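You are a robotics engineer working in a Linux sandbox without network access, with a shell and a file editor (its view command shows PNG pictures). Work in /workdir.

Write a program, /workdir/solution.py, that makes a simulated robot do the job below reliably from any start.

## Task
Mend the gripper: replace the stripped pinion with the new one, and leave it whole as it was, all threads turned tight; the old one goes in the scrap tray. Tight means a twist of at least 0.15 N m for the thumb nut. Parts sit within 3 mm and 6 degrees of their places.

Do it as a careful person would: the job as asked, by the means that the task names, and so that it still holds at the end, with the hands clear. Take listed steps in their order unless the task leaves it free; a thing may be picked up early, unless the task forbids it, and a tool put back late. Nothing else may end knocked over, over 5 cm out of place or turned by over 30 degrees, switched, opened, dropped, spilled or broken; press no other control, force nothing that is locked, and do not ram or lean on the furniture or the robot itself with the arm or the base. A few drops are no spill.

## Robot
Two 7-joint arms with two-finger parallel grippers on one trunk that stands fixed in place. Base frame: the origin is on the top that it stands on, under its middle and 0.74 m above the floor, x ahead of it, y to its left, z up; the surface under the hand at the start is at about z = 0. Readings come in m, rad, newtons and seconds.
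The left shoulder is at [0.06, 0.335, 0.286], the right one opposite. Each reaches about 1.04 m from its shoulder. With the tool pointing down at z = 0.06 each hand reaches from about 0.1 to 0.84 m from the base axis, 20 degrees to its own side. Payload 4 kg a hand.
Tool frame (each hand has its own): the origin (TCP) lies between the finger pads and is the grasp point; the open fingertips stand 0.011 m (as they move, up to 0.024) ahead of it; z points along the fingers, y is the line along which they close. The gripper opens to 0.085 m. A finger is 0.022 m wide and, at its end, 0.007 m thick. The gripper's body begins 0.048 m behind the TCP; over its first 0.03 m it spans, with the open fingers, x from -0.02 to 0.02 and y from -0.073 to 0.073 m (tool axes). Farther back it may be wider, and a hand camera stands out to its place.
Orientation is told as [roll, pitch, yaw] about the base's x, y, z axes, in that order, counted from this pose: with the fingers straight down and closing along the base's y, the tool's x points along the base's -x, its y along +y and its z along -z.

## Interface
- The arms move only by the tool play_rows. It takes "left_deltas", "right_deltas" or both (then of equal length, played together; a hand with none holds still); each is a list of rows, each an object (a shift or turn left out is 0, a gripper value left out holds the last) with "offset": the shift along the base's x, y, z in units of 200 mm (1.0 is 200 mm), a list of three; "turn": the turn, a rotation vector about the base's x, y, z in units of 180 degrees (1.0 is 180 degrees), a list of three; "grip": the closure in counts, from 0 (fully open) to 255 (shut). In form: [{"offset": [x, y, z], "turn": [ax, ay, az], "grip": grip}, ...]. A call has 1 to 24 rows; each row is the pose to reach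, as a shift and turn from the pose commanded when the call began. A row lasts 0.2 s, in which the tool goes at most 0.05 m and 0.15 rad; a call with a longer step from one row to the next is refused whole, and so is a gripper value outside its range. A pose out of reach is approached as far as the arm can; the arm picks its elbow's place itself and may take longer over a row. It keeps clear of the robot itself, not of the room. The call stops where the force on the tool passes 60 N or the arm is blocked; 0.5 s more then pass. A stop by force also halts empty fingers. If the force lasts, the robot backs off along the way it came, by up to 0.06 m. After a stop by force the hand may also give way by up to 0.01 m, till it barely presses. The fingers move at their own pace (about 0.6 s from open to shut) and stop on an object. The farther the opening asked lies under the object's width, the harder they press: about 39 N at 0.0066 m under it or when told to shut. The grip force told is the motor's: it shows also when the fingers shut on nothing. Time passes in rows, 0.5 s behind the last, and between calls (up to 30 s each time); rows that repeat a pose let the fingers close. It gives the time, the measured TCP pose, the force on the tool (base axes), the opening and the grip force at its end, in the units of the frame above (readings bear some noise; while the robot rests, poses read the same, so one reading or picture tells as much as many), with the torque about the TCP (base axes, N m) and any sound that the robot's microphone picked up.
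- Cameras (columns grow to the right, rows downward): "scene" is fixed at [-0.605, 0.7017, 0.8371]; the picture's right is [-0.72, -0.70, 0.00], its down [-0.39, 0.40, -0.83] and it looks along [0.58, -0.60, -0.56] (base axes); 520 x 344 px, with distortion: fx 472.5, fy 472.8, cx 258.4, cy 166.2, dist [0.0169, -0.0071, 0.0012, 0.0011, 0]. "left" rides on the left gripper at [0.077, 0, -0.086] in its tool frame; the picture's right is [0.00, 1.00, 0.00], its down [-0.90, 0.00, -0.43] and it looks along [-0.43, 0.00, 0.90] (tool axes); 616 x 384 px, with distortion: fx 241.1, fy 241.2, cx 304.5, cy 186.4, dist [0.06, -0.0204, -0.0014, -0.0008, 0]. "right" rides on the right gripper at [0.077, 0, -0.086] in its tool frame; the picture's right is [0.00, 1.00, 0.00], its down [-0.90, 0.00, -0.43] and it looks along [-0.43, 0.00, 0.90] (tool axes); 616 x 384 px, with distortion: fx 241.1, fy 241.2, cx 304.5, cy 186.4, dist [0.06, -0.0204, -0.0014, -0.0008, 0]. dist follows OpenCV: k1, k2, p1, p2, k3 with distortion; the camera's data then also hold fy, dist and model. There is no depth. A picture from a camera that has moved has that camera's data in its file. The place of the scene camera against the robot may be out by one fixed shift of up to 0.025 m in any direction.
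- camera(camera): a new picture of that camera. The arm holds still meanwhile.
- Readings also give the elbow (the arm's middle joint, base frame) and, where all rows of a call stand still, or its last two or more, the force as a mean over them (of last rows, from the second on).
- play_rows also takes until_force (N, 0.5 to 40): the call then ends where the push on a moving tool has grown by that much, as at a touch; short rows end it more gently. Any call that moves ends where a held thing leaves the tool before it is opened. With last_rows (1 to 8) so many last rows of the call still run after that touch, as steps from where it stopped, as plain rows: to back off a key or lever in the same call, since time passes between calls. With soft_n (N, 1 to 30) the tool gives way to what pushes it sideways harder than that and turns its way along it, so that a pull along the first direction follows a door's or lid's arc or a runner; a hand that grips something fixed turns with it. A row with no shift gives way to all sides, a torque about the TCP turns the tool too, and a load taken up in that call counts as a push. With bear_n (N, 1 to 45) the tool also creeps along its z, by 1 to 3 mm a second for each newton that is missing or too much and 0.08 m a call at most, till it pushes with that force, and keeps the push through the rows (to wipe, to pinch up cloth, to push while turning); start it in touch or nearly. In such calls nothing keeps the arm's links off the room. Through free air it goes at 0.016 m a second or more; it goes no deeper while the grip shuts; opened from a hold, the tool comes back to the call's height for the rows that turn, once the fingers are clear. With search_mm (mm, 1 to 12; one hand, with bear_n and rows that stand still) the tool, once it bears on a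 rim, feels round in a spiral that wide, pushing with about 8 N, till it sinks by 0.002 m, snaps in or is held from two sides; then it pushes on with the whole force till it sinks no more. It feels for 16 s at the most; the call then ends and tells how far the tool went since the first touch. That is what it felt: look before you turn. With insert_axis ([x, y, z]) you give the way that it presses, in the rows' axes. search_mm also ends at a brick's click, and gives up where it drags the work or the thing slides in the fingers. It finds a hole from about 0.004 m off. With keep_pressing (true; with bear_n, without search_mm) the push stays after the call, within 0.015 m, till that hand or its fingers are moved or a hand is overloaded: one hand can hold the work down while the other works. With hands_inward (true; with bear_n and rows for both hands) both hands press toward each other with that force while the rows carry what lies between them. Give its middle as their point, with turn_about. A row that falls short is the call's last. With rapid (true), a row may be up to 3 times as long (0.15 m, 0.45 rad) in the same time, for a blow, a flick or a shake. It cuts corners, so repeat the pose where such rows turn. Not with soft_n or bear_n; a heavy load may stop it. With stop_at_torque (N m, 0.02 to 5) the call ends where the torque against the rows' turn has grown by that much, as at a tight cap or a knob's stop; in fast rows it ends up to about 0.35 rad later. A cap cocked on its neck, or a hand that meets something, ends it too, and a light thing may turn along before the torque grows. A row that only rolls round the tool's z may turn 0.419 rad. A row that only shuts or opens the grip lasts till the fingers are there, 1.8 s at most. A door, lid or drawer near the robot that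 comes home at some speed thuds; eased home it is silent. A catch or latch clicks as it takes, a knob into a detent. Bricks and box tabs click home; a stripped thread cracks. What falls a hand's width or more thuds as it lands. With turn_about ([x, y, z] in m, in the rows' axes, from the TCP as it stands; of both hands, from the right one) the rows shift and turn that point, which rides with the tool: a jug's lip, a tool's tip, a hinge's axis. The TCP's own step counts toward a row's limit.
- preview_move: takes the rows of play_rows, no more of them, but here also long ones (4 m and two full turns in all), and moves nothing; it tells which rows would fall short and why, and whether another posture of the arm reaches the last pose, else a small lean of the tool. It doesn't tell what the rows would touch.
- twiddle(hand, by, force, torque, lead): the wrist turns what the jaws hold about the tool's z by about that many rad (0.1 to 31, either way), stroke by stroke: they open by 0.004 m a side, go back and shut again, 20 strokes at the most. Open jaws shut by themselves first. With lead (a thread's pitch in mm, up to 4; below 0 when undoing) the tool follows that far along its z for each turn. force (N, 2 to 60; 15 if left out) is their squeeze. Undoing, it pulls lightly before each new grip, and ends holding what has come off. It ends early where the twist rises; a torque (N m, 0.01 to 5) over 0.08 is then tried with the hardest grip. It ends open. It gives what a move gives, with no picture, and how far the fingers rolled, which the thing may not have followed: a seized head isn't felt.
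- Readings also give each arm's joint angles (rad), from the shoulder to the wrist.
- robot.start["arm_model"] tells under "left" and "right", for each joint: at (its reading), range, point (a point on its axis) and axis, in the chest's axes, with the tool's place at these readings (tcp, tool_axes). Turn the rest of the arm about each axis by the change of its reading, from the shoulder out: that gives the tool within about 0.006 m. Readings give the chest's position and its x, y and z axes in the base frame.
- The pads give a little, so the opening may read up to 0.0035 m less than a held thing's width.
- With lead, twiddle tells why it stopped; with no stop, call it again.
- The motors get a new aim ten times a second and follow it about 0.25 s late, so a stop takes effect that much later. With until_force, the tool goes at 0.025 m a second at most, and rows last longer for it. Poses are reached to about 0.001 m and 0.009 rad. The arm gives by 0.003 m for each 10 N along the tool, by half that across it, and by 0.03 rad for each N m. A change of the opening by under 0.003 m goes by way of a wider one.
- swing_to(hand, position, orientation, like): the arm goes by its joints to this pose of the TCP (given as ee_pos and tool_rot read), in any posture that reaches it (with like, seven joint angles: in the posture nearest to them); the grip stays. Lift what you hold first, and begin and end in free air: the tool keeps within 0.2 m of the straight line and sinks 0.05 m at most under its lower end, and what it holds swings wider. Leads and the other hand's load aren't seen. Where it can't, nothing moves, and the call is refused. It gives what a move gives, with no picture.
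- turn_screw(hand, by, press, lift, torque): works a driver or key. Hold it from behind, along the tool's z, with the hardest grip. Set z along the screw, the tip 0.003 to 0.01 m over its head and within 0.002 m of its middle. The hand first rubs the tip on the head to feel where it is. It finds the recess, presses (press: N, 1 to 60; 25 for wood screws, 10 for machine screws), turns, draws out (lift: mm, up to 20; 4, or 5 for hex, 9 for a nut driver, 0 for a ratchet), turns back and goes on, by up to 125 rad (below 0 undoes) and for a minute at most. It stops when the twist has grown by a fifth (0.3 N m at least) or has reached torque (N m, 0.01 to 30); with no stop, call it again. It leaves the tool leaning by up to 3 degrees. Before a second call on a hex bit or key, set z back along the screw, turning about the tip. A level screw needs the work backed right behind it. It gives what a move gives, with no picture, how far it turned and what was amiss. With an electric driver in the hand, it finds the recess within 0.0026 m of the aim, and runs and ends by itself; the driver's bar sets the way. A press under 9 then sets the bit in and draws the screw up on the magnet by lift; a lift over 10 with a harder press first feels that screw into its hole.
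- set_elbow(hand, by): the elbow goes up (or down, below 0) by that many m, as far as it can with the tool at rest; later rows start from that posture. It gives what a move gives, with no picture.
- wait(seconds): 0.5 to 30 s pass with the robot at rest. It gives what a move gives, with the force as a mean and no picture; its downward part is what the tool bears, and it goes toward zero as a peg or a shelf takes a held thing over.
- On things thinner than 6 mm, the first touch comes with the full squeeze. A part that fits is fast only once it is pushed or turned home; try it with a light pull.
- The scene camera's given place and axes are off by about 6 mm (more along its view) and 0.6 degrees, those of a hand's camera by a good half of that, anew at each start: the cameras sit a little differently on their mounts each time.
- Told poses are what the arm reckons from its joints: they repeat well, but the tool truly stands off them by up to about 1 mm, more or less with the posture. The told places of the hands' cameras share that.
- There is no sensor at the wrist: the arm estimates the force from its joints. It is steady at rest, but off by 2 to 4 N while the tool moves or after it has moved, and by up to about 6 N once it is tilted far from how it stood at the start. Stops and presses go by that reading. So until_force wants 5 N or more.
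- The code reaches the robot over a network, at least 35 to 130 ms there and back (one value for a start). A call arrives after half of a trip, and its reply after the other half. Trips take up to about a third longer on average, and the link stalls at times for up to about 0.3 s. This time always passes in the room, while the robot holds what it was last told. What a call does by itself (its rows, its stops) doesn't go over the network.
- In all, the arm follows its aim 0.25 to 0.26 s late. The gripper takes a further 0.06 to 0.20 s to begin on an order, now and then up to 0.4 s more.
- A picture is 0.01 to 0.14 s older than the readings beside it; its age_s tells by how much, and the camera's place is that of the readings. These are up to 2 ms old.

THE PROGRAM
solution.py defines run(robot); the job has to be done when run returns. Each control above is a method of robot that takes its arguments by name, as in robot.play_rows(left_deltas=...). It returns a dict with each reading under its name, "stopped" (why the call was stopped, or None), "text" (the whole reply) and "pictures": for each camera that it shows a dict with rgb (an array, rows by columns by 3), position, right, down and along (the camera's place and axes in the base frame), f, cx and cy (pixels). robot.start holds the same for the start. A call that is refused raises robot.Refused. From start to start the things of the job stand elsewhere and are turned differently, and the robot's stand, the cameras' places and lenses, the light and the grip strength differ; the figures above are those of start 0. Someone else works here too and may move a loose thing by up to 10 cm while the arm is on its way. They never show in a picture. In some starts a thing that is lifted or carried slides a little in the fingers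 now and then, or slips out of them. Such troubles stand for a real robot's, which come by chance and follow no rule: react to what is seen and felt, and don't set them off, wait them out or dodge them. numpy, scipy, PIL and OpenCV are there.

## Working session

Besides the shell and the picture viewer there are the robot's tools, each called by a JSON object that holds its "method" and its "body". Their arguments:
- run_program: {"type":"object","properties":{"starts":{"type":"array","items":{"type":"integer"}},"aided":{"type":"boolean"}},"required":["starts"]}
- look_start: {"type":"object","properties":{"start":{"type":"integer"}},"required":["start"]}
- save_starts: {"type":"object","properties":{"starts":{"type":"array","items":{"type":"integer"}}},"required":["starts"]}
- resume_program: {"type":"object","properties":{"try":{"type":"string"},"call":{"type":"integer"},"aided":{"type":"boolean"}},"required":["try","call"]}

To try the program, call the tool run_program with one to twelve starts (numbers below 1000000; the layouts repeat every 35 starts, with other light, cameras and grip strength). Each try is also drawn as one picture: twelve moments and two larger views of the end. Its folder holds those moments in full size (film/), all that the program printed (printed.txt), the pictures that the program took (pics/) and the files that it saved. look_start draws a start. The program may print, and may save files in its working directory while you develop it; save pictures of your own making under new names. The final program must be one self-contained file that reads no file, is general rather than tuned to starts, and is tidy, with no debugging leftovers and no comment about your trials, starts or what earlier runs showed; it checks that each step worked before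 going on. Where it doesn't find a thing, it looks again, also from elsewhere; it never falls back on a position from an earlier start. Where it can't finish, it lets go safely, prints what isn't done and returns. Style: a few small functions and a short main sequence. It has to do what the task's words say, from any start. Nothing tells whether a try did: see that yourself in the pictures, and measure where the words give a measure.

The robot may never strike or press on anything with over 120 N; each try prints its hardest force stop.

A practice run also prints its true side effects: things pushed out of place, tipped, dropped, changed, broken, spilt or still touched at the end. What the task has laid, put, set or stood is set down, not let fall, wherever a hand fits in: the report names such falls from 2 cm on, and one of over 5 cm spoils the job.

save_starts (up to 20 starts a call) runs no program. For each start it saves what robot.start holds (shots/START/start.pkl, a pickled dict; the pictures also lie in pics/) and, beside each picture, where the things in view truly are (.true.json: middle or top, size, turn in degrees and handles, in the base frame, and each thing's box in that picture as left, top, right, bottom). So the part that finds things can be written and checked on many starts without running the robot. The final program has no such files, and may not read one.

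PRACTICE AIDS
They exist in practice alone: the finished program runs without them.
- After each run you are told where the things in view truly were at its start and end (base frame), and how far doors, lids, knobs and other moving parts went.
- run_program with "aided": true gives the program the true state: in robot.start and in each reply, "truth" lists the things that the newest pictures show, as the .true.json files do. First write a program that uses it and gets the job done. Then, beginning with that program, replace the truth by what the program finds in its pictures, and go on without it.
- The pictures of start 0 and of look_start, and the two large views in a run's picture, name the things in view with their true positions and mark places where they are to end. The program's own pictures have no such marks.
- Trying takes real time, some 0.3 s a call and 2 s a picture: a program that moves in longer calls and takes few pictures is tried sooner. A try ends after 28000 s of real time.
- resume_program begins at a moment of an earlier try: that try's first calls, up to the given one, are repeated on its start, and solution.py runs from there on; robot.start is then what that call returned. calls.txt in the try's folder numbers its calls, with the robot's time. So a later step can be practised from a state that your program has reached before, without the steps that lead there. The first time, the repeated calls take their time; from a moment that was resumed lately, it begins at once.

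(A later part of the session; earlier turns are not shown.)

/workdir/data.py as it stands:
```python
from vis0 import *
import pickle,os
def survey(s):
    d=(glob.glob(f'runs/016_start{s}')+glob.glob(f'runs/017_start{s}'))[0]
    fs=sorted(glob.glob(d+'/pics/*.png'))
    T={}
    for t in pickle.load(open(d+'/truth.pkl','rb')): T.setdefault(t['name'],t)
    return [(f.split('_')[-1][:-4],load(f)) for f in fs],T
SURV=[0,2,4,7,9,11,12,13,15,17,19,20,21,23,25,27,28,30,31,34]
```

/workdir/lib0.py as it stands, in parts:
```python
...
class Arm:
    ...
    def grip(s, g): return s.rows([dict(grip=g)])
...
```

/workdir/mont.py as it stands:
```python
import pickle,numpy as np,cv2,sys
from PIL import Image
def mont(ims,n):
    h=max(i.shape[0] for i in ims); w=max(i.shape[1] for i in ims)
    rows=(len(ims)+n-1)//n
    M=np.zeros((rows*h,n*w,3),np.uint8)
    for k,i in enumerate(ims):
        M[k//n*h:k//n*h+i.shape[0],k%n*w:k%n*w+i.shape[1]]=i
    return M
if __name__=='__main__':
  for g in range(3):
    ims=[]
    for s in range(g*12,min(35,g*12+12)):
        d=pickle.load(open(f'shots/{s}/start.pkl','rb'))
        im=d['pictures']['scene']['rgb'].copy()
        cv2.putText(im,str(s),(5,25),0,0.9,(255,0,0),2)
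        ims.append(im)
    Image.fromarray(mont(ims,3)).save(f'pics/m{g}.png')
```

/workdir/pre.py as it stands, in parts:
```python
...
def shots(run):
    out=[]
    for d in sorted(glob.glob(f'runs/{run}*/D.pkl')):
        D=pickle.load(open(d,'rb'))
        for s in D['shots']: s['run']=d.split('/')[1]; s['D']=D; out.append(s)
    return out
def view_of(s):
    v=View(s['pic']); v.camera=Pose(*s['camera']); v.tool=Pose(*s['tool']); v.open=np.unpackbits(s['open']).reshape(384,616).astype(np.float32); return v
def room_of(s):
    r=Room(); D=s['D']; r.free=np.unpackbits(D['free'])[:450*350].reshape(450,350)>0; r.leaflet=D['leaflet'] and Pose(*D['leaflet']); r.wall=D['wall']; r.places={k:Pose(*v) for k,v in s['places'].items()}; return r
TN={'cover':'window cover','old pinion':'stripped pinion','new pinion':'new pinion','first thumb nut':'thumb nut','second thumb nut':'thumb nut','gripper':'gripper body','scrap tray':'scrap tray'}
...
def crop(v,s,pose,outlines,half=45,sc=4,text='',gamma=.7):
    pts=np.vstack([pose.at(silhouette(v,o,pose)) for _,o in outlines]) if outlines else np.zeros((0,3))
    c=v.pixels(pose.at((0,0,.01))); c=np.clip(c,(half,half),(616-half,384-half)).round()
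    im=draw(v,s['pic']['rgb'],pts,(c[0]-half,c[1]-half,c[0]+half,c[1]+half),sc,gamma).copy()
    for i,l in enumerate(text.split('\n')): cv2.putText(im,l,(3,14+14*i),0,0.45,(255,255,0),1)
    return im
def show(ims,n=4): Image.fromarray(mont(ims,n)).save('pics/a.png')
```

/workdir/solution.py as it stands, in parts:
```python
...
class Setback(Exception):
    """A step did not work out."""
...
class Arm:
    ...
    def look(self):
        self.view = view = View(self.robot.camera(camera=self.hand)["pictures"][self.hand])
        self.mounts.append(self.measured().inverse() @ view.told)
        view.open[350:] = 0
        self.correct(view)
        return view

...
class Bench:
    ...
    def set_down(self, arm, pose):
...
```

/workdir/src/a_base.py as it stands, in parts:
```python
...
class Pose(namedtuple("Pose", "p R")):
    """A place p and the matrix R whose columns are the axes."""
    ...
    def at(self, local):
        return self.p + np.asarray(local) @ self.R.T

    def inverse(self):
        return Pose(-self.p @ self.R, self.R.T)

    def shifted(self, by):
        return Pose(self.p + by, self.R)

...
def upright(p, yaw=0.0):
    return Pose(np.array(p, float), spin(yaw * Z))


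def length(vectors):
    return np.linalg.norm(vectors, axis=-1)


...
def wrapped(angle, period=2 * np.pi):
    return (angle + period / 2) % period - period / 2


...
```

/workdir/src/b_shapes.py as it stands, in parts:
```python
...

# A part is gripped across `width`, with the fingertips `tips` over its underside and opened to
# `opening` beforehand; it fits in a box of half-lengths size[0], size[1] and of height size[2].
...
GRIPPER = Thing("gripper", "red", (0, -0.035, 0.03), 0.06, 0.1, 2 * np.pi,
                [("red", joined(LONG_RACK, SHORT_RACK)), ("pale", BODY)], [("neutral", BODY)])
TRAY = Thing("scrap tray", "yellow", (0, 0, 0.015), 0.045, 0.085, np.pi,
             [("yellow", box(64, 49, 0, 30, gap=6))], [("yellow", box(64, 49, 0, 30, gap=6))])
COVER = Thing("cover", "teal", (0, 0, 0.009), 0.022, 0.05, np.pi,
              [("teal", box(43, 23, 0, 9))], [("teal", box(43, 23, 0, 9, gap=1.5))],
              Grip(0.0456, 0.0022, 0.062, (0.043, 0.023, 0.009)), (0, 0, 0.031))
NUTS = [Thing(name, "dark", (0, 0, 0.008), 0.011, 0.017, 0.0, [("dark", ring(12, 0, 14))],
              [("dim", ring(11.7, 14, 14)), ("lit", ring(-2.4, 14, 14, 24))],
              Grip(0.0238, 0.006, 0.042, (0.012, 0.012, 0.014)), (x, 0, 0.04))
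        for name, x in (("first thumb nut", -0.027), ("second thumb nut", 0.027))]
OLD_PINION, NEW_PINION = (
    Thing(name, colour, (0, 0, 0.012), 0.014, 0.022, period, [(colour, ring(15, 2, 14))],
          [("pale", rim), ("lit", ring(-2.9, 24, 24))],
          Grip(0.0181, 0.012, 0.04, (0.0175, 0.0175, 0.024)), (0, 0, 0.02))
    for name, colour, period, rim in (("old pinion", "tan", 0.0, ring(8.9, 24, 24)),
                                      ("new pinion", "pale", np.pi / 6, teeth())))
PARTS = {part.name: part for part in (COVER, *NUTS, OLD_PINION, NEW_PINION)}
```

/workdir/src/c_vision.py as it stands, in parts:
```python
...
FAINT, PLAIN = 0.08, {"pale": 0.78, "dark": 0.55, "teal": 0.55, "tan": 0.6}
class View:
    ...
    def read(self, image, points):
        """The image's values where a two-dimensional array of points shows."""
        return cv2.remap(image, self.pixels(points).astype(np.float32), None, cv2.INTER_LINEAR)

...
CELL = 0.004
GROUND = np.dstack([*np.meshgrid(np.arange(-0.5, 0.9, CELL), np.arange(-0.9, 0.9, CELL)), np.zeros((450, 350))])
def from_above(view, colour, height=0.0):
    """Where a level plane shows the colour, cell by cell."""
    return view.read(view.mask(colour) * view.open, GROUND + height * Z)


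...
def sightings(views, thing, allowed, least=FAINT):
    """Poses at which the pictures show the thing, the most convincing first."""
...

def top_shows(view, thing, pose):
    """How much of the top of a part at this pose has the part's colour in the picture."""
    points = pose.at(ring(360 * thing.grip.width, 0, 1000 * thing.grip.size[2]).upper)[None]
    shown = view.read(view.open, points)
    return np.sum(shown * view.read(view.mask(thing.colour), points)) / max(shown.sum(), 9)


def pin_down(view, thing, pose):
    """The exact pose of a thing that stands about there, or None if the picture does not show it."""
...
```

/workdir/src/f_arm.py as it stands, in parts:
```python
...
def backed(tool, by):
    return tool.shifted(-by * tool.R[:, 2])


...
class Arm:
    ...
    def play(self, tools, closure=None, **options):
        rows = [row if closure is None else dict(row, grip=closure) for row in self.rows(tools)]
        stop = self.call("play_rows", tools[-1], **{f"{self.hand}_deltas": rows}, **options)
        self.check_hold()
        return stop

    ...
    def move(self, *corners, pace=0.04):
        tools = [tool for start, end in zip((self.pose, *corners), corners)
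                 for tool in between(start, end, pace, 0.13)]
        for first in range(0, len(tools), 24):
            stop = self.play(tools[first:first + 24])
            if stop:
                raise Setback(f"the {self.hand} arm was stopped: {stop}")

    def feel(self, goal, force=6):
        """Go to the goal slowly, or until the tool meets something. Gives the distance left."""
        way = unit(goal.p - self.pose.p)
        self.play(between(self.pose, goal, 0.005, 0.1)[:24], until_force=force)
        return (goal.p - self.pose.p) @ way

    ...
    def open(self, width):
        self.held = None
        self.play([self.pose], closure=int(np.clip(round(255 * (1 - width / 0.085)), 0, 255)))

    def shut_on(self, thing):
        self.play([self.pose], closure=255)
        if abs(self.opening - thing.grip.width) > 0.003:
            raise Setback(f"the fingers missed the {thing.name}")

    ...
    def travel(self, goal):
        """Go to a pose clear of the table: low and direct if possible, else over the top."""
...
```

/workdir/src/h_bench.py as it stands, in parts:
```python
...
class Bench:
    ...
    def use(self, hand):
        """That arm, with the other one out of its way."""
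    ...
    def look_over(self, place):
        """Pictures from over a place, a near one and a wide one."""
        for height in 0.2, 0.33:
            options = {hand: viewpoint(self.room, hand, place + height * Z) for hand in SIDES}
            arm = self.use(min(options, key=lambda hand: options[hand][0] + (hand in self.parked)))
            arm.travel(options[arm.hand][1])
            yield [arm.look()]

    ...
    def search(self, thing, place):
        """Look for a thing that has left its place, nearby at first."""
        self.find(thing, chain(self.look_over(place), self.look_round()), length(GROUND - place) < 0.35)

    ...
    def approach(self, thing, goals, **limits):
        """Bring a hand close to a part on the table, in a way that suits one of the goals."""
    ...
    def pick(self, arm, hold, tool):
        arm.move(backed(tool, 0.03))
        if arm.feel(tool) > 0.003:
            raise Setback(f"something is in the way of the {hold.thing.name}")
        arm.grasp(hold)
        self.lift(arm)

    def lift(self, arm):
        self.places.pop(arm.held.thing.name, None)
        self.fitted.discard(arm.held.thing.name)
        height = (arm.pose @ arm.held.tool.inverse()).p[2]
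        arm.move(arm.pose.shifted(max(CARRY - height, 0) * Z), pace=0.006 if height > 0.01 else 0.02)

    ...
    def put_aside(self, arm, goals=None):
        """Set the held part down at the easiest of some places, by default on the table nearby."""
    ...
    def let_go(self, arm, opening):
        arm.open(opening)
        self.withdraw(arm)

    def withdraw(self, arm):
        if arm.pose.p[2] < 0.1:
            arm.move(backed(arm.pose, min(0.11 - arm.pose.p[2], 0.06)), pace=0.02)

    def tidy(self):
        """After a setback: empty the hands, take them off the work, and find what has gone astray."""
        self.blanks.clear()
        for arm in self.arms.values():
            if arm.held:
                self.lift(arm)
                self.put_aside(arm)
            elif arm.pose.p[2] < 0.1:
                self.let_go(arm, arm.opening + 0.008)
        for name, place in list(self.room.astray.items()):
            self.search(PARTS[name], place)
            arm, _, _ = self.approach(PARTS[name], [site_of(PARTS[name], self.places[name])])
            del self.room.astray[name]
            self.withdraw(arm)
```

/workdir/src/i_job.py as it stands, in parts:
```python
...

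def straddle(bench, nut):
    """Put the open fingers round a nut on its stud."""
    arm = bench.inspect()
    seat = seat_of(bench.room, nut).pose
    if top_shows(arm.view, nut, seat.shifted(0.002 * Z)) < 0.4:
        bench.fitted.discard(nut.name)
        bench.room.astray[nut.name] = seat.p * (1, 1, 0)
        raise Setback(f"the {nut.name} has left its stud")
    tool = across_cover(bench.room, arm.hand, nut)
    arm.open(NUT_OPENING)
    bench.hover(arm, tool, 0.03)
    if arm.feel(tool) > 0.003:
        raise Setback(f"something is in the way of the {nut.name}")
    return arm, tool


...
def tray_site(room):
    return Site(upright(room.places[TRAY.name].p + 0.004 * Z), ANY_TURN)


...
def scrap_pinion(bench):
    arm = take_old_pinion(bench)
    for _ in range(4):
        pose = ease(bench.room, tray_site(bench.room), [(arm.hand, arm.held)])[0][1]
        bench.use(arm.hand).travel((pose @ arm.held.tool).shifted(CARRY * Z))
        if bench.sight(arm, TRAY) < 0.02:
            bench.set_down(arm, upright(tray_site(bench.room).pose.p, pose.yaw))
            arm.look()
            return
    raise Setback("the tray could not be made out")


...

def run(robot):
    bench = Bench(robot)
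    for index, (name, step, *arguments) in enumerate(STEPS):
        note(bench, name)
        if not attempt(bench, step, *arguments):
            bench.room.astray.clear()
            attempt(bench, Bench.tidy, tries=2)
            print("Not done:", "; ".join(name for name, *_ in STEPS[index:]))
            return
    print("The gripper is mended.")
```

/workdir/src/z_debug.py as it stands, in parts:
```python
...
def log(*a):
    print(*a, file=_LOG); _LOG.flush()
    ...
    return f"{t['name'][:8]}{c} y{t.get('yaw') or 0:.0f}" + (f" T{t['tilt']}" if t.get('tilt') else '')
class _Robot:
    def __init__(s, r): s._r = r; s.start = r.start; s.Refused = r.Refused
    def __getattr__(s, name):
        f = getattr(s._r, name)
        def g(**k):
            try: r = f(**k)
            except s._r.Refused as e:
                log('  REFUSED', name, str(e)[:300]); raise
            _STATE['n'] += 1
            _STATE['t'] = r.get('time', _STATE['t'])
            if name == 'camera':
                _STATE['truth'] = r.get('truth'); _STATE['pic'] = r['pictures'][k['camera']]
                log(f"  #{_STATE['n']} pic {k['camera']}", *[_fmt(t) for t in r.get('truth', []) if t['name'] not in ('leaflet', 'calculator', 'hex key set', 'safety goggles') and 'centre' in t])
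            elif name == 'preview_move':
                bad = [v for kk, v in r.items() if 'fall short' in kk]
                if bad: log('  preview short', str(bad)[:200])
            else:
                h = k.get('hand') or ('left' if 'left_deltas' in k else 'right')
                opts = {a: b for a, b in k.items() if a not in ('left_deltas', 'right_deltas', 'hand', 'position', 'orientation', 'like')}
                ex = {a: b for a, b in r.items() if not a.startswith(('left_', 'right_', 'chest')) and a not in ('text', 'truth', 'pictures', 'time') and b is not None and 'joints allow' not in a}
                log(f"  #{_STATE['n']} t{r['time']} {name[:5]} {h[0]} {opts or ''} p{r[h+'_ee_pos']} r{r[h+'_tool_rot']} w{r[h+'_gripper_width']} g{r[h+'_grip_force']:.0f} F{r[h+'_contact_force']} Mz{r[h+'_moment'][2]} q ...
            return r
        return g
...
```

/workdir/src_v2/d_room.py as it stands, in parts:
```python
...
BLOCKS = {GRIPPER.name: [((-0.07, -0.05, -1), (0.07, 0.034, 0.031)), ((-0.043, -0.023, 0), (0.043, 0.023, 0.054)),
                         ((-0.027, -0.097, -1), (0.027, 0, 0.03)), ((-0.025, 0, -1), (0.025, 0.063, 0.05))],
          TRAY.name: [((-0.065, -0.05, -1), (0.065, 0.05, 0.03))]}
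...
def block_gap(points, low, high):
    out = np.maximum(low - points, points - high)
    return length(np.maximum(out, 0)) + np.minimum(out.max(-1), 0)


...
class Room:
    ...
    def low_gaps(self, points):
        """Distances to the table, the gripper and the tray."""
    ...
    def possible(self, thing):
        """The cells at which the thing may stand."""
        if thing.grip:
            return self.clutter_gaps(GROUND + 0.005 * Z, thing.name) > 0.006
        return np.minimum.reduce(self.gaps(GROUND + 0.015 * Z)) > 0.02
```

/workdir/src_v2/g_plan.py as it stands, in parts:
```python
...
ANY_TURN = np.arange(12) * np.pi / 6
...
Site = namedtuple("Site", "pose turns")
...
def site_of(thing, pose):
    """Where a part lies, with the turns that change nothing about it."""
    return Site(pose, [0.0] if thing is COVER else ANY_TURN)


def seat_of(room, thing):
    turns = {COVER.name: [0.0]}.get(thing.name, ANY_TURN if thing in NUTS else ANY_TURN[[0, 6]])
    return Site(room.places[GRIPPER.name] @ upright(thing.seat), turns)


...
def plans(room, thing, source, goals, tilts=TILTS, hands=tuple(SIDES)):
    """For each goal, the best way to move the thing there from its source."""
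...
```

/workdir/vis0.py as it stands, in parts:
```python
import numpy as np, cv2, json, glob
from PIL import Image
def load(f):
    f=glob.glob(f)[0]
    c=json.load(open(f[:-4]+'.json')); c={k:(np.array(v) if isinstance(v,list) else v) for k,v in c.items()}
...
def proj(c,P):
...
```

View /workdir/pics/a.png

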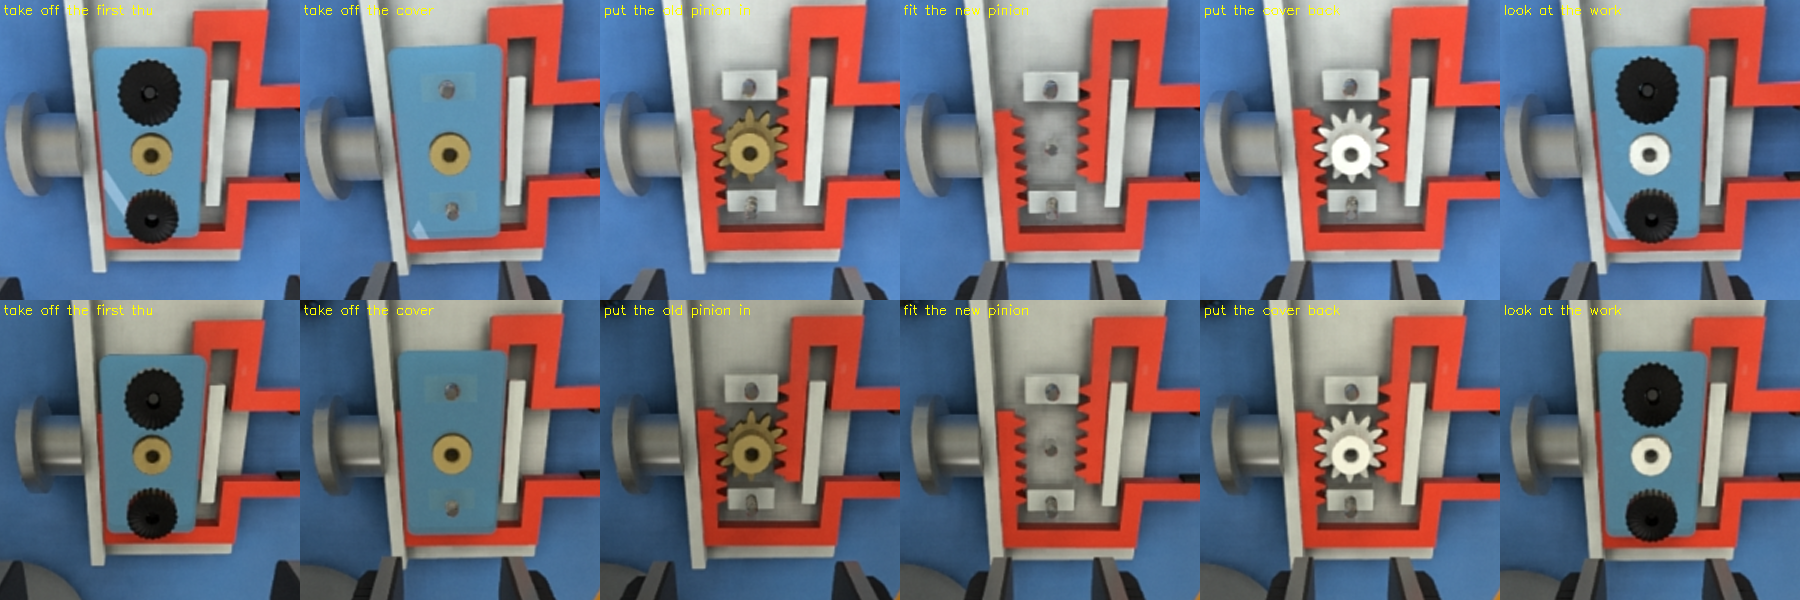

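```bash
cd /workdir && cp -r src src_v3 && python3 - <<'E'
def sub(f,a,b):
    s=open(f).read(); assert s.count(a)==1,(f,a,s.count(a)); open(f,'w').write(s.replace(a,b))
sub('src/c_vision.py','''def top_shows(view''','''def lying_on(view, thing, support, cells):
    """Roughly how a part lies on top of something at these cells, or None if it does not show there."""
    shown = (from_above(view, thing.colour, support.p[2] + 0.005 + thing.heart[2]) > 0.5).astype(np.uint8)
    _, blobs = cv2.connectedComponents(cv2.morphologyEx(shown, cv2.MORPH_OPEN, np.ones((3, 3))))
    for blob in set(blobs[cells]) - {0}:
        points = GROUND[blobs == blob]
        if 0.35 < len(points) * CELL ** 2 / (4 * np.prod(thing.grip.size[:2])) < 1.6:
            middle = points.mean(0)
            x, y, _ = np.linalg.svd(points - middle, full_matrices=False)[2][0]
            return upright(middle + support.p[2] * Z, np.arctan2(y, x) if thing is COVER else support.yaw)
    return None


def top_shows(view''')
s=open('src/h_bench.py').read()
a=s.index('        for name, place in list(self.room.astray')
s=s[:a]+'''        for name, place in list(self.room.astray.items()):
            self.recover(PARTS[name], place)

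    def recover(self, thing, place):
        """Find a part that has fallen, and see to it that it stands on the table."""
        views = next(self.look_over(place))
        cells = self.room.possible(thing) & (length(GROUND - place) < 0.35)
        if sightings(views, thing, cells, PLAIN[thing.colour]) or not self.grope(thing, self.landing(views[0], thing)):
            self.search(thing, place)
            self.withdraw(self.approach(thing, [site_of(thing, self.places[thing.name])])[0])
            del self.room.astray[thing.name]

    def landing(self, view, thing):
        """Where a part seems to lie on the gripper or in the tray; failing that, its seat."""
        vacant = np.all([length(GROUND - seat_of(self.room, nut).pose.p * (1, 1, 0)) > 0.019
                         for nut in NUTS if nut.name in self.fitted], axis=0)
        heights = min(thing.seat[2], 0.03), TRAY_FLOOR
        poses = (lying_on(view, thing, self.places[name].shifted(height * Z), vacant & (gap < 0))
                 for name, height, gap in zip(BLOCKS, heights, self.room.low_gaps(GROUND)[1:]))
        return next(filter(None, poses), seat_of(self.room, thing).pose)

    def grope(self, thing, pose):
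        """Move a part from what it lies on to the table, feeling for its height. Tells whether it was there."""
        for turn in [0] if thing is COVER else [0, np.pi / 2]:
            site = Site(pose, turn + ANY_TURN[[0, 6]])
            plan = plans(self.room, thing, site, [site], tilts=[0.0])[0]
            arm, tool = self.use(plan.hand), plan.source @ plan.hold.tool
            arm.open(thing.grip.opening)
            arm.travel(backed(tool, 0.07))
            if arm.feel(tool) > 0.002:
                arm.move(backed(arm.pose, 0.002))
            if arm.shuts_on(thing):
                arm.held = plan.hold._replace(tool=Pose(plan.source.p * (1, 1, 0) + ..., plan.source.R))
'''
open('/tmp/x','w').write(s)
E
cat > t.py <<'E'
from pre import *
TRAY_FLOOR=.004
S=[s for r in ('029',) for s in shots(r) if s['truth'] and 'gripper' in s['places'] and 'scrap tray' in s['places']]
import collections
R=collections.defaultdict(list)
for s in S[::2]:
    v=view_of(s); room=room_of(s)
    if not .19<v.camera.p[2]<.5: continue
    gaps=room.low_gaps(GROUND)[1:]
    for th in (COVER,NUTS[0],OLD_PINION,NEW_PINION):
        if s['held'] and TN[s['held'][0]]==TN[th.name]: continue
        for name,h,gap in zip(BLOCKS,(min(th.seat[2],.03),.004),gaps):
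            sup=room.places[name].shifted(h*Z)
            if length(v.tool.p[:2]-sup.p[:2])>.2: continue
            p=lying_on(v,th,sup,gap<0)
            T=[t for t in s['truth'] if t['name']==TN[th.name] and 'centre' in t and length(np.array(t['centre'][:2])-sup.p[:2])<.05]
            if T and p:
                e=min(length(np.array(t['centre'][:2])-p.p[:2]) for t in T)
                R[th.name,name,'hit'].append((e*1000,np.degrees(abs(wrapped(p.yaw-np.radians(T[0]['yaw']),np.pi))) if th is COVER else 0))
            else: R[th.name,name,'miss' if T else 'false' if p else 'none'].append((s['run'][4:],s['n'],s['step'][:14]))
for k,v in sorted(R.items()):
    print(k,len(v),np.percentile(v,[50,90,100],axis=0).T.round(1).tolist() if k[2]=='hit' else v[:6] if k[2]!='none' else '')
E
python3 t.py
```

```text
('cover', 'gripper', 'hit') 21 [[10.2, 13.9, 20.4], [4.3, 16.4, 49.3]]
('cover', 'gripper', 'miss') 15 [('start14', 22, 'take off the f'), ('start14', 549, 'screw the seco'), ('start14', 586, 'look at the wo'), ('start15', 536, 'screw the seco'), ('start15', 573, 'look at the wo'), ('start23', 369, 'screw the firs')]
('cover', 'gripper', 'none') 23 
('cover', 'scrap tray', 'none') 23 
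('first thumb nut', 'gripper', 'hit') 21 [[4.9, 9.6, 10.4], [0.0, 0.0, 0.0]]
('first thumb nut', 'gripper', 'miss') 4 [('start15', 117, 'take off the s'), ('start23', 489, 'screw the seco'), ('start8', 117, 'take off the s'), ('start9', 21, 'take off the f')]
('first thumb nut', 'gripper', 'none') 34 
('first thumb nut', 'scrap tray', 'none') 23 
('new pinion', 'gripper', 'false') 26 [('start14', 22, 'take off the f'), ('start14', 214, 'take off the c'), ('start14', 231, 'put the old pi'), ('start14', 261, 'put the old pi'), ('start14', 297, 'fit the new pi'), ('start15', 117, 'take off the s')]
('new pinion', 'gripper', 'hit') 25 [[55.3, 58.2, 80.5], [0.0, 0.0, 0.0]]
('new pinion', 'gripper', 'miss') 2 [('start8', 454, 'screw the seco'), ('start9', 501, 'screw the seco')]
('new pinion', 'gripper', 'none') 6 
('new pinion', 'scrap tray', 'none') 23 
('old pinion', 'gripper', 'hit') 1 [[5.9, 5.9, 5.9], [0.0, 0.0, 0.0]]
('old pinion', 'gripper', 'miss') 16 [('start14', 22, 'take off the f'), ('start14', 214, 'take off the c'), ('start14', 231, 'put the old pi'), ('start15', 117, 'take off the s'), ('start23', 117, 'take off the s'), ('start27', 21, 'take off the f')]
('old pinion', 'gripper', 'none') 42 
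('old pinion', 'scrap tray', 'hit') 4 [[7.0, 9.1, 10.0], [0.0, 0.0, 0.0]]
('old pinion', 'scrap tray', 'miss') 12 [('start15', 311, 'put the cover '), ('start15', 332, 'screw the firs'), ('start15', 416, 'screw the firs'), ('start15', 453, 'screw the seco'), ('start15', 536, 'screw the seco'), ('start15', 573, 'look at the wo')]
('old pinion', 'scrap tray', 'none') 7 
```

```bash
cd /workdir && cat > t.py <<'E'
from pre import *
ims=[]
pal=np.array([(60,90,200),(255,255,255),(255,0,0),(0,255,255),(255,255,0),(160,110,30),(0,0,0)],np.uint8)
for run in ('029_start15','029_start30','029_start27'):
  S=shots(run); pick=[]
  for k in ('take off the cover','put the old','take off the second'):
    pick.append((next(s for s in S if s['step'].startswith(k)),'gripper'))
  L=[s for s in S if s['step'].startswith('put the old')]
  pick.append((L[-1],'scrap tray'))
  for s,n in pick:
    v=view_of(s); P=Pose(*s['places'][n])
    a=crop(v,s,P.shifted(.015*Z),[],half=90,sc=1.25,text=s['step'][:20],gamma=1)
    s2=dict(pic=dict(rgb=pal[v.labels]))
    ims+=[a,crop(v,s2,P.shifted(.015*Z),[],half=90,sc=1.25,gamma=1)]
show(ims,8)
E
python3 t.py
```

```text
(no output)
```

View /workdir/pics/a.png

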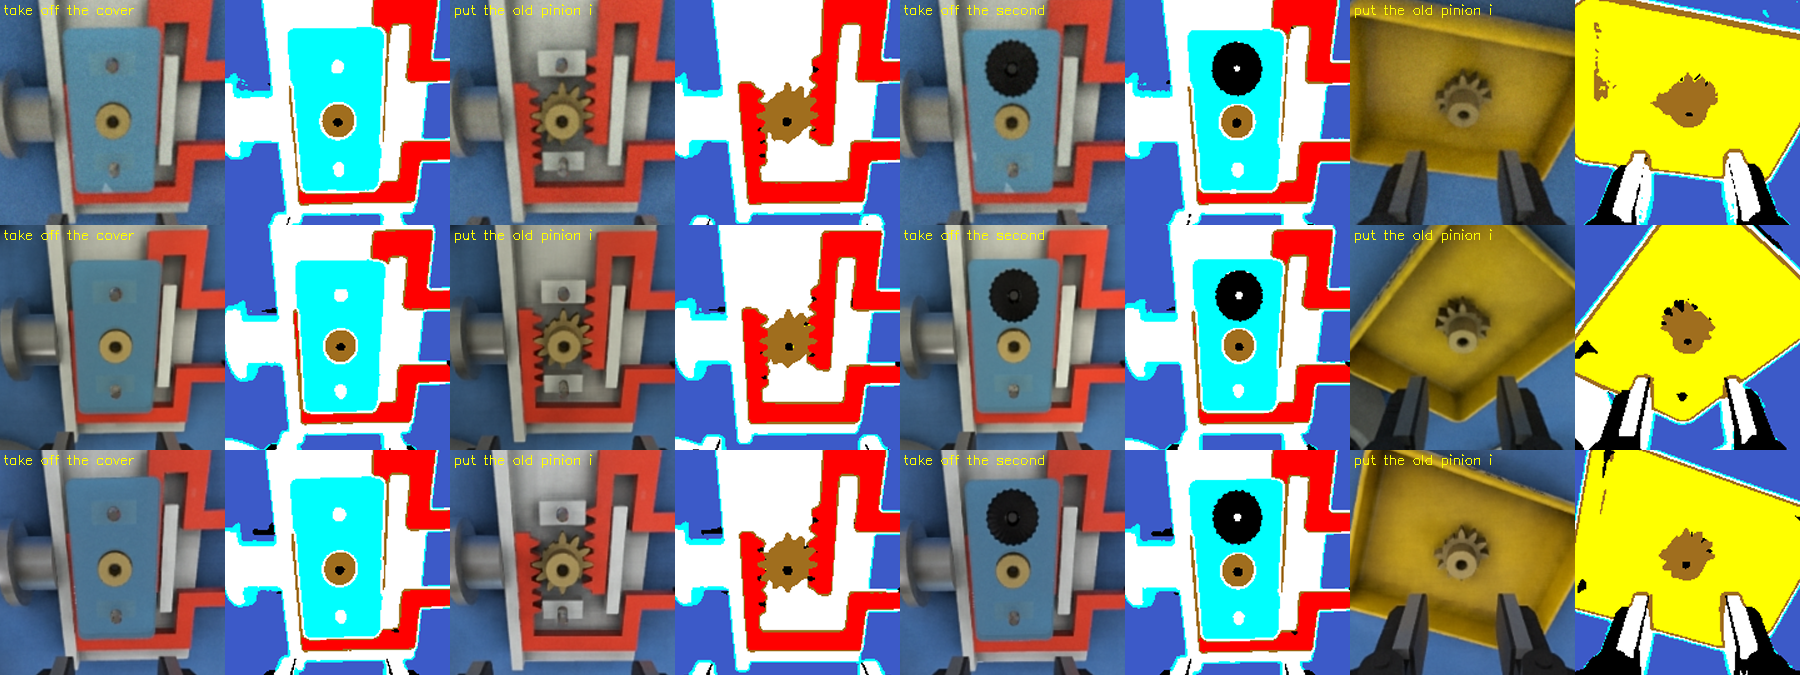

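```bash
cd /workdir && python3 - <<'E'
def sub(f,a,b):
    s=open(f).read(); assert s.count(a)==1,(f,a,s.count(a)); open(f,'w').write(s.replace(a,b))
s=open('src/c_vision.py').read()
a=s.index('def lying_on'); b=s.index('def top_shows')
s=s[:a]+'''def lying_on(view, thing, height, allowed):
    """How a part lies on top of something about so high, told by its colour alone; None if it does not show."""
    view = copy.copy(view)
    view.camera, view.mix = view.camera.shifted(-height * Z), view.mask
    return next((pose.shifted(height * Z) for pose in sightings([view], thing, allowed)), None)


'''+s[b:]
open('src/c_vision.py','w').write(s)
E
cat > t.py <<'E'
from pre import *
S=[s for r in ('029','025_start1') for s in shots(r) if s['truth'] and 'gripper' in s['places'] and 'scrap tray' in s['places']]
import collections
R=collections.defaultdict(list)
for s in S[::2]:
    v=view_of(s); room=room_of(s)
    if not .15<v.camera.p[2]<.5: continue
    tr={n:[t for t in s['truth'] if t['name']==n and 'centre' in t] for n in TN.values()}
    nuts_on=any(t['centre'][2]>.04 for t in tr['thumb nut']); cover_on=any(t['centre'][2]>.03 for t in tr['window cover'])
    for th in (COVER,NUTS[0],OLD_PINION,NEW_PINION):
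        if s['held']: continue
        if th is COVER and nuts_on or 'pinion' in th.name and cover_on: continue
        for name,h in zip(BLOCKS,(th.seat[2]+.003,.004)):
            sup=room.places[name]
            if length(v.tool.p[:2]-sup.p[:2])>.15: continue
            p=lying_on(v,th,h,block_gap(sup.inverse().at(GROUND),*BLOCKS[name][0])<0)
            T=[t for t in tr[TN[th.name]] if length(np.array(t['centre'][:2])-sup.p[:2])<.05]
            if T and p:
                e=min(length(np.array(t['centre'][:2])-p.p[:2]) for t in T)
                R[th.name,name,'hit'].append((e*1000,np.degrees(abs(wrapped(p.yaw-np.radians(T[0]['yaw']),np.pi))) if th is COVER else 0))
            else: R[th.name,name,'miss' if T else 'false' if p else 'none'].append((s['run'][4:],s['n'],s['step'][:14]))
for k,v in sorted(R.items()):
    print(k,len(v),np.percentile(v,[50,90,100],axis=0).T.round(1).tolist() if k[2]=='hit' else v[:6] if k[2]!='none' else '')
E
time python3 t.py
```

```text
('cover', 'gripper', 'hit') 25 [[1.6, 20.3, 30.3], [0.7, 1.8, 2.4]]
('cover', 'gripper', 'miss') 6 [('start14', 345, 'screw the firs'), ('start23', 369, 'screw the firs'), ('start30', 417, 'screw the firs'), ('start1', 247, 'screw the firs'), ('start11', 247, 'screw the firs'), ('start14', 259, 'screw the firs')]
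('cover', 'gripper', 'none') 42 
('cover', 'scrap tray', 'none') 16 
('first thumb nut', 'gripper', 'false') 1 [('start8', 256, 'put the old pi')]
('first thumb nut', 'gripper', 'hit') 66 [[0.8, 1.8, 4.6], [0.0, 0.0, 0.0]]
('first thumb nut', 'gripper', 'miss') 11 [('start14', 472, 'screw the seco'), ('start15', 459, 'screw the seco'), ('start23', 489, 'screw the seco'), ('start3', 439, 'screw the seco'), ('start8', 454, 'screw the seco'), ('start9', 501, 'screw the seco')]
('first thumb nut', 'gripper', 'none') 72 
('first thumb nut', 'scrap tray', 'none') 16 
('new pinion', 'gripper', 'false') 17 [('start14', 231, 'put the old pi'), ('start14', 261, 'put the old pi'), ('start23', 234, 'put the old pi'), ('start27', 230, 'put the old pi'), ('start27', 309, 'SETBACK the ne'), ('start27', 332, 'SETBACK the ne')]
('new pinion', 'gripper', 'hit') 1 [[54.5, 54.5, 54.5], [0.0, 0.0, 0.0]]
('new pinion', 'gripper', 'miss') 9 [('start14', 318, 'put the cover '), ('start15', 311, 'put the cover '), ('start23', 334, 'SETBACK the co'), ('start23', 340, 'SETBACK the co'), ('start23', 348, 'SETBACK the co'), ('start30', 390, 'put the cover ')]
('new pinion', 'gripper', 'none') 15 
('new pinion', 'scrap tray', 'none') 11 
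('old pinion', 'gripper', 'hit') 13 [[1.1, 1.7, 2.0], [0.0, 0.0, 0.0]]
('old pinion', 'gripper', 'none') 29 
('old pinion', 'scrap tray', 'hit') 9 [[2.8, 16.9, 62.9], [0.0, 0.0, 0.0]]
('old pinion', 'scrap tray', 'miss') 1 [('start3', 298, 'put the cover ')]
('old pinion', 'scrap tray', 'none') 1 
real	0m37.444s
user	0m36.898s
sys	0m1.278s
```

```bash
cd /workdir && python3 - <<'E'
def sub(f,a,b):
    s=open(f).read(); assert s.count(a)==1,(f,a,s.count(a)); open(f,'w').write(s.replace(a,b))
s=open('src/h_bench.py').read()
a=s.index('        for name, place in list(self.room.astray')
s=s[:a]+'''        for name, place in list(self.room.astray.items()):
            self.recover(PARTS[name], place)

    def recover(self, thing, place):
        """Find a part that has fallen, and see to it that it stands on the table."""
        cells = self.room.possible(thing) & (length(GROUND - place) < 0.35)
        on_the_table = sightings(next(self.look_over(place)), thing, cells, PLAIN[thing.colour])
        if on_the_table or not self.grope(thing, self.landing(thing, place)):
            self.search(thing, place)
            self.withdraw(self.approach(thing, [site_of(thing, self.places[thing.name])])[0])
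            del self.room.astray[thing.name]

    def landing(self, thing, place):
        """Where a part shows on the gripper or in the tray. Else its seat: a pale part does not show there."""
        vacant = np.all([length(GROUND - seat_of(self.room, nut).pose.p * (1, 1, 0)) > 0.019
                         for nut in NUTS if nut.name in self.fitted], axis=0)
        for name, height in (GRIPPER.name, thing.seat[2] + 0.003), (TRAY.name, TRAY_FLOOR):
            support = self.places[name]
            if length(support.p - place) < 0.25 and thing.colour != "pale":
                cells = vacant & (block_gap(support.inverse().at(GROUND), *BLOCKS[name][0]) < 0)
                pose = lying_on(*next(self.look_over(support.p)), thing, height, cells)
                if pose:
                    return upright([*pose.p[:2], min(height, 0.03)], pose.yaw if thing is COVER else support.yaw)
        return seat_of(self.room, thing).pose

    def grope(self, thing, pose):
        """Move a part from what it lies on to the table, feeling for its height. Tells whether it was there."""
        for turn in [0] if thing is COVER else [0, np.pi / 2]:
            site = Site(pose, turn + ANY_TURN[[0, 6]])
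            plan = plans(self.room, thing, site, [site], tilts=[0.0])[0]
            arm, tool = self.use(plan.hand), plan.source @ plan.hold.tool
            arm.open(thing.grip.opening)
            arm.travel(backed(tool, 0.06))
            if arm.feel(tool) > 0.002:
                arm.move(backed(arm.pose, 0.002))
            if arm.shuts_on(thing):
                arm.held = plan.hold
                del self.room.astray[thing.name]
                self.lift(arm)
                self.put_aside(arm)
                return True
            self.let_go(arm, thing.grip.opening)
        return False
'''
open('src/h_bench.py','w').write(s)
sub('src/f_arm.py','''    def shut_on(self, thing):
        self.play([self.pose], closure=255)
        if abs(self.opening - thing.grip.width) > 0.003:
            raise''','''    def shuts_on(self, thing):
        self.play([self.pose], closure=255)
        return abs(self.opening - thing.grip.width) < 0.003

    def shut_on(self, thing):
        if not self.shuts_on(thing):
            raise''')
sub('src/b_shapes.py','''# A part is gripped across''','''TRAY_FLOOR = 0.004

# A part is gripped across''')
sub('src/b_shapes.py','''gap=4)

TRAY_FLOOR''','''gap=4)
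TRAY_FLOOR''')
sub('src/i_job.py','p + 0.004 * Z), ANY_TURN)','p + TRAY_FLOOR * Z), ANY_TURN)')
E
cat > t.py <<'E'
from pre import *
out=[]
for r in ('024','025','029'):
  A=shots(r)
  for run in sorted({s['run'] for s in A}):
    L=[s for s in A if s['run']==run and 'old pinion' in s['places'] and length(s['places']['old pinion'][0][:2]-s['places']['scrap tray'][0][:2])<.01]
    if not L: continue
    s=L[0]; v=view_of(s); P=Pose(*s['places']['old pinion'])
    E=[x for x in A if x['run']==run and x['n']<s['n']][-1]
    v2=view_of(E)
    out.append((run[4:],round(float(top_shows(v,OLD_PINION,P)),2),pin_down(v,OLD_PINION,P) is not None,round(float(top_shows(v,OLD_PINION,P.shifted(.03*X))),2)))
print(out)
E
python3 t.py
```

```text
[('start12', 1.0, True, 0.0), ('start17', 1.0, True, 0.0), ('start2', 1.0, True, 0.0), ('start20', 1.0, True, 0.0), ('start4', 1.0, True, 0.0), ('start7', 1.0, True, 0.0), ('start0', 1.0, True, 0.0), ('start1', 1.0, True, 0.0), ('start10', 1.0, True, 0.0), ('start11', 1.0, True, 0.0), ('start13', 1.0, False, 0.0), ('start14', 1.0, True, 0.0), ('start27', 1.0, True, 0.0), ('start5', 1.0, True, 0.0), ('start6', 1.0, True, 0.0), ('start8', 1.0, True, 0.0), ('start9', 1.0, True, 0.0), ('start14', 1.0, True, 0.0), ('start15', 1.0, True, 0.0), ('start23', 1.0, False, 0.01), ('start27', 1.0, True, 0.0), ('start3', 1.0, True, 0.0), ('start30', 1.0, False, 0.01), ('start8', 1.0, True, 0.0), ('start9', 1.0, True, 0.0)]
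```

```bash
cd /workdir && python3 - <<'E'
def sub(f,a,b):
    s=open(f).read(); assert s.count(a)==1,(f,a,s.count(a)); open(f,'w').write(s.replace(a,b))
sub('src/i_job.py','''            bench.set_down(arm, upright(tray_site(bench.room).pose.p, pose.yaw))
            arm.look()
            return
''','''            pose = upright(tray_site(bench.room).pose.p, pose.yaw)
            bench.set_down(arm, pose)
            return confirm(bench, arm.look(), OLD_PINION, pose)
''')
sub('src/i_job.py','''    seat = seat_of(bench.room, nut).pose
    if top_shows(arm.view, nut, seat.shifted(0.002 * Z)) < 0.4:
        bench.fitted.discard(nut.name)
        bench.room.astray[nut.name] = seat.p * (1, 1, 0)
        raise Setback(f"the {nut.name} has left its stud")
''','''    confirm(bench, arm.view, nut, seat_of(bench.room, nut).pose.shifted(0.002 * Z))
''')
sub('src/i_job.py','''def straddle(bench''','''def confirm(bench, view, thing, pose):
    """Make sure that the picture shows the part where it belongs."""
    if top_shows(view, thing, pose) < 0.4:
        bench.fitted.discard(thing.name)
        bench.room.astray[thing.name] = pose.p * (1, 1, 0)
        raise Setback(f"the {thing.name} is not where it should be")


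def straddle(bench''')
s=open('src/z_debug.py').read()
s=s.replace('''            try: r = f(**k)
''','''            try: r = _drop(s._r, k) if name == 'play_rows' and _DROPS else f(**k)
''')
s=s.replace('''class _Robot:''','''_DROPS = 0
_RNG = None
def _drop(robot, k):
    global _RNG
    b = _STATE['bench']; hand = 'left' if 'left_deltas' in k else 'right'; arm = b.arms[hand]; rows = k[hand + '_deltas']
    if _RNG is None: _RNG = np.random.default_rng(int(abs(robot.start['left_ee_pos'][0]) * 1e4) + _DROPS)
    key = arm.held and (arm.held.thing.name, 'new pinion' in b.fitted)
    if key and key not in _STATE.setdefault('dropped', set()) and 'grip' not in rows[0] and 'bear_n' not in k:
        for i, row in enumerate(rows[:20]):
            p = arm.pose.p + 0.2 * np.array(row['offset']); z = p[2] - arm.held.tool.p[2]
            d = length(p[:2] - b.places['gripper'].p[:2]); t = length(p[:2] - b.places['scrap tray'].p[:2])
            rate = 0 if z < 0.012 or (d < 0.04 and z < arm.held.thing.seat[2] + 0.012) else 0.25 if 0.035 < d < 0.08 else 0.07 if d < 0.08 or t < 0.07 else 0.03
            if _RNG.random() < rate:
                _STATE['dropped'].add(key)
                rows = (rows + [rows[-1]] * 4)[:i + 4]
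                c = int(255 * (1 - (arm.held.thing.grip.width + 0.006) / 0.085))
                rows = [dict(r, grip=c) if j >= i - 1 else r for j, r in enumerate(rows)]
                log('  DROP', key, 'd', round(d, 3), 'z', round(z, 3))
                robot.play_rows(**{**k, hand + '_deltas': rows})
                return robot.play_rows(**{hand + '_deltas': [{'grip': 255}]})
    return robot.play_rows(**k)
class _Robot:''')
s=s.replace("def run(robot):\n    try:","_NOSPIN = 0\ndef run(robot):\n    try:")
open('src/z_debug.py','w').write(s)
E
./build.sh; sed -i 's/^_DROPS = 0/_DROPS = 1/' solution.py; grep -n '^_DROPS' solution.py
```

```text
1595 solution.py
1521:_DROPS = 1
```

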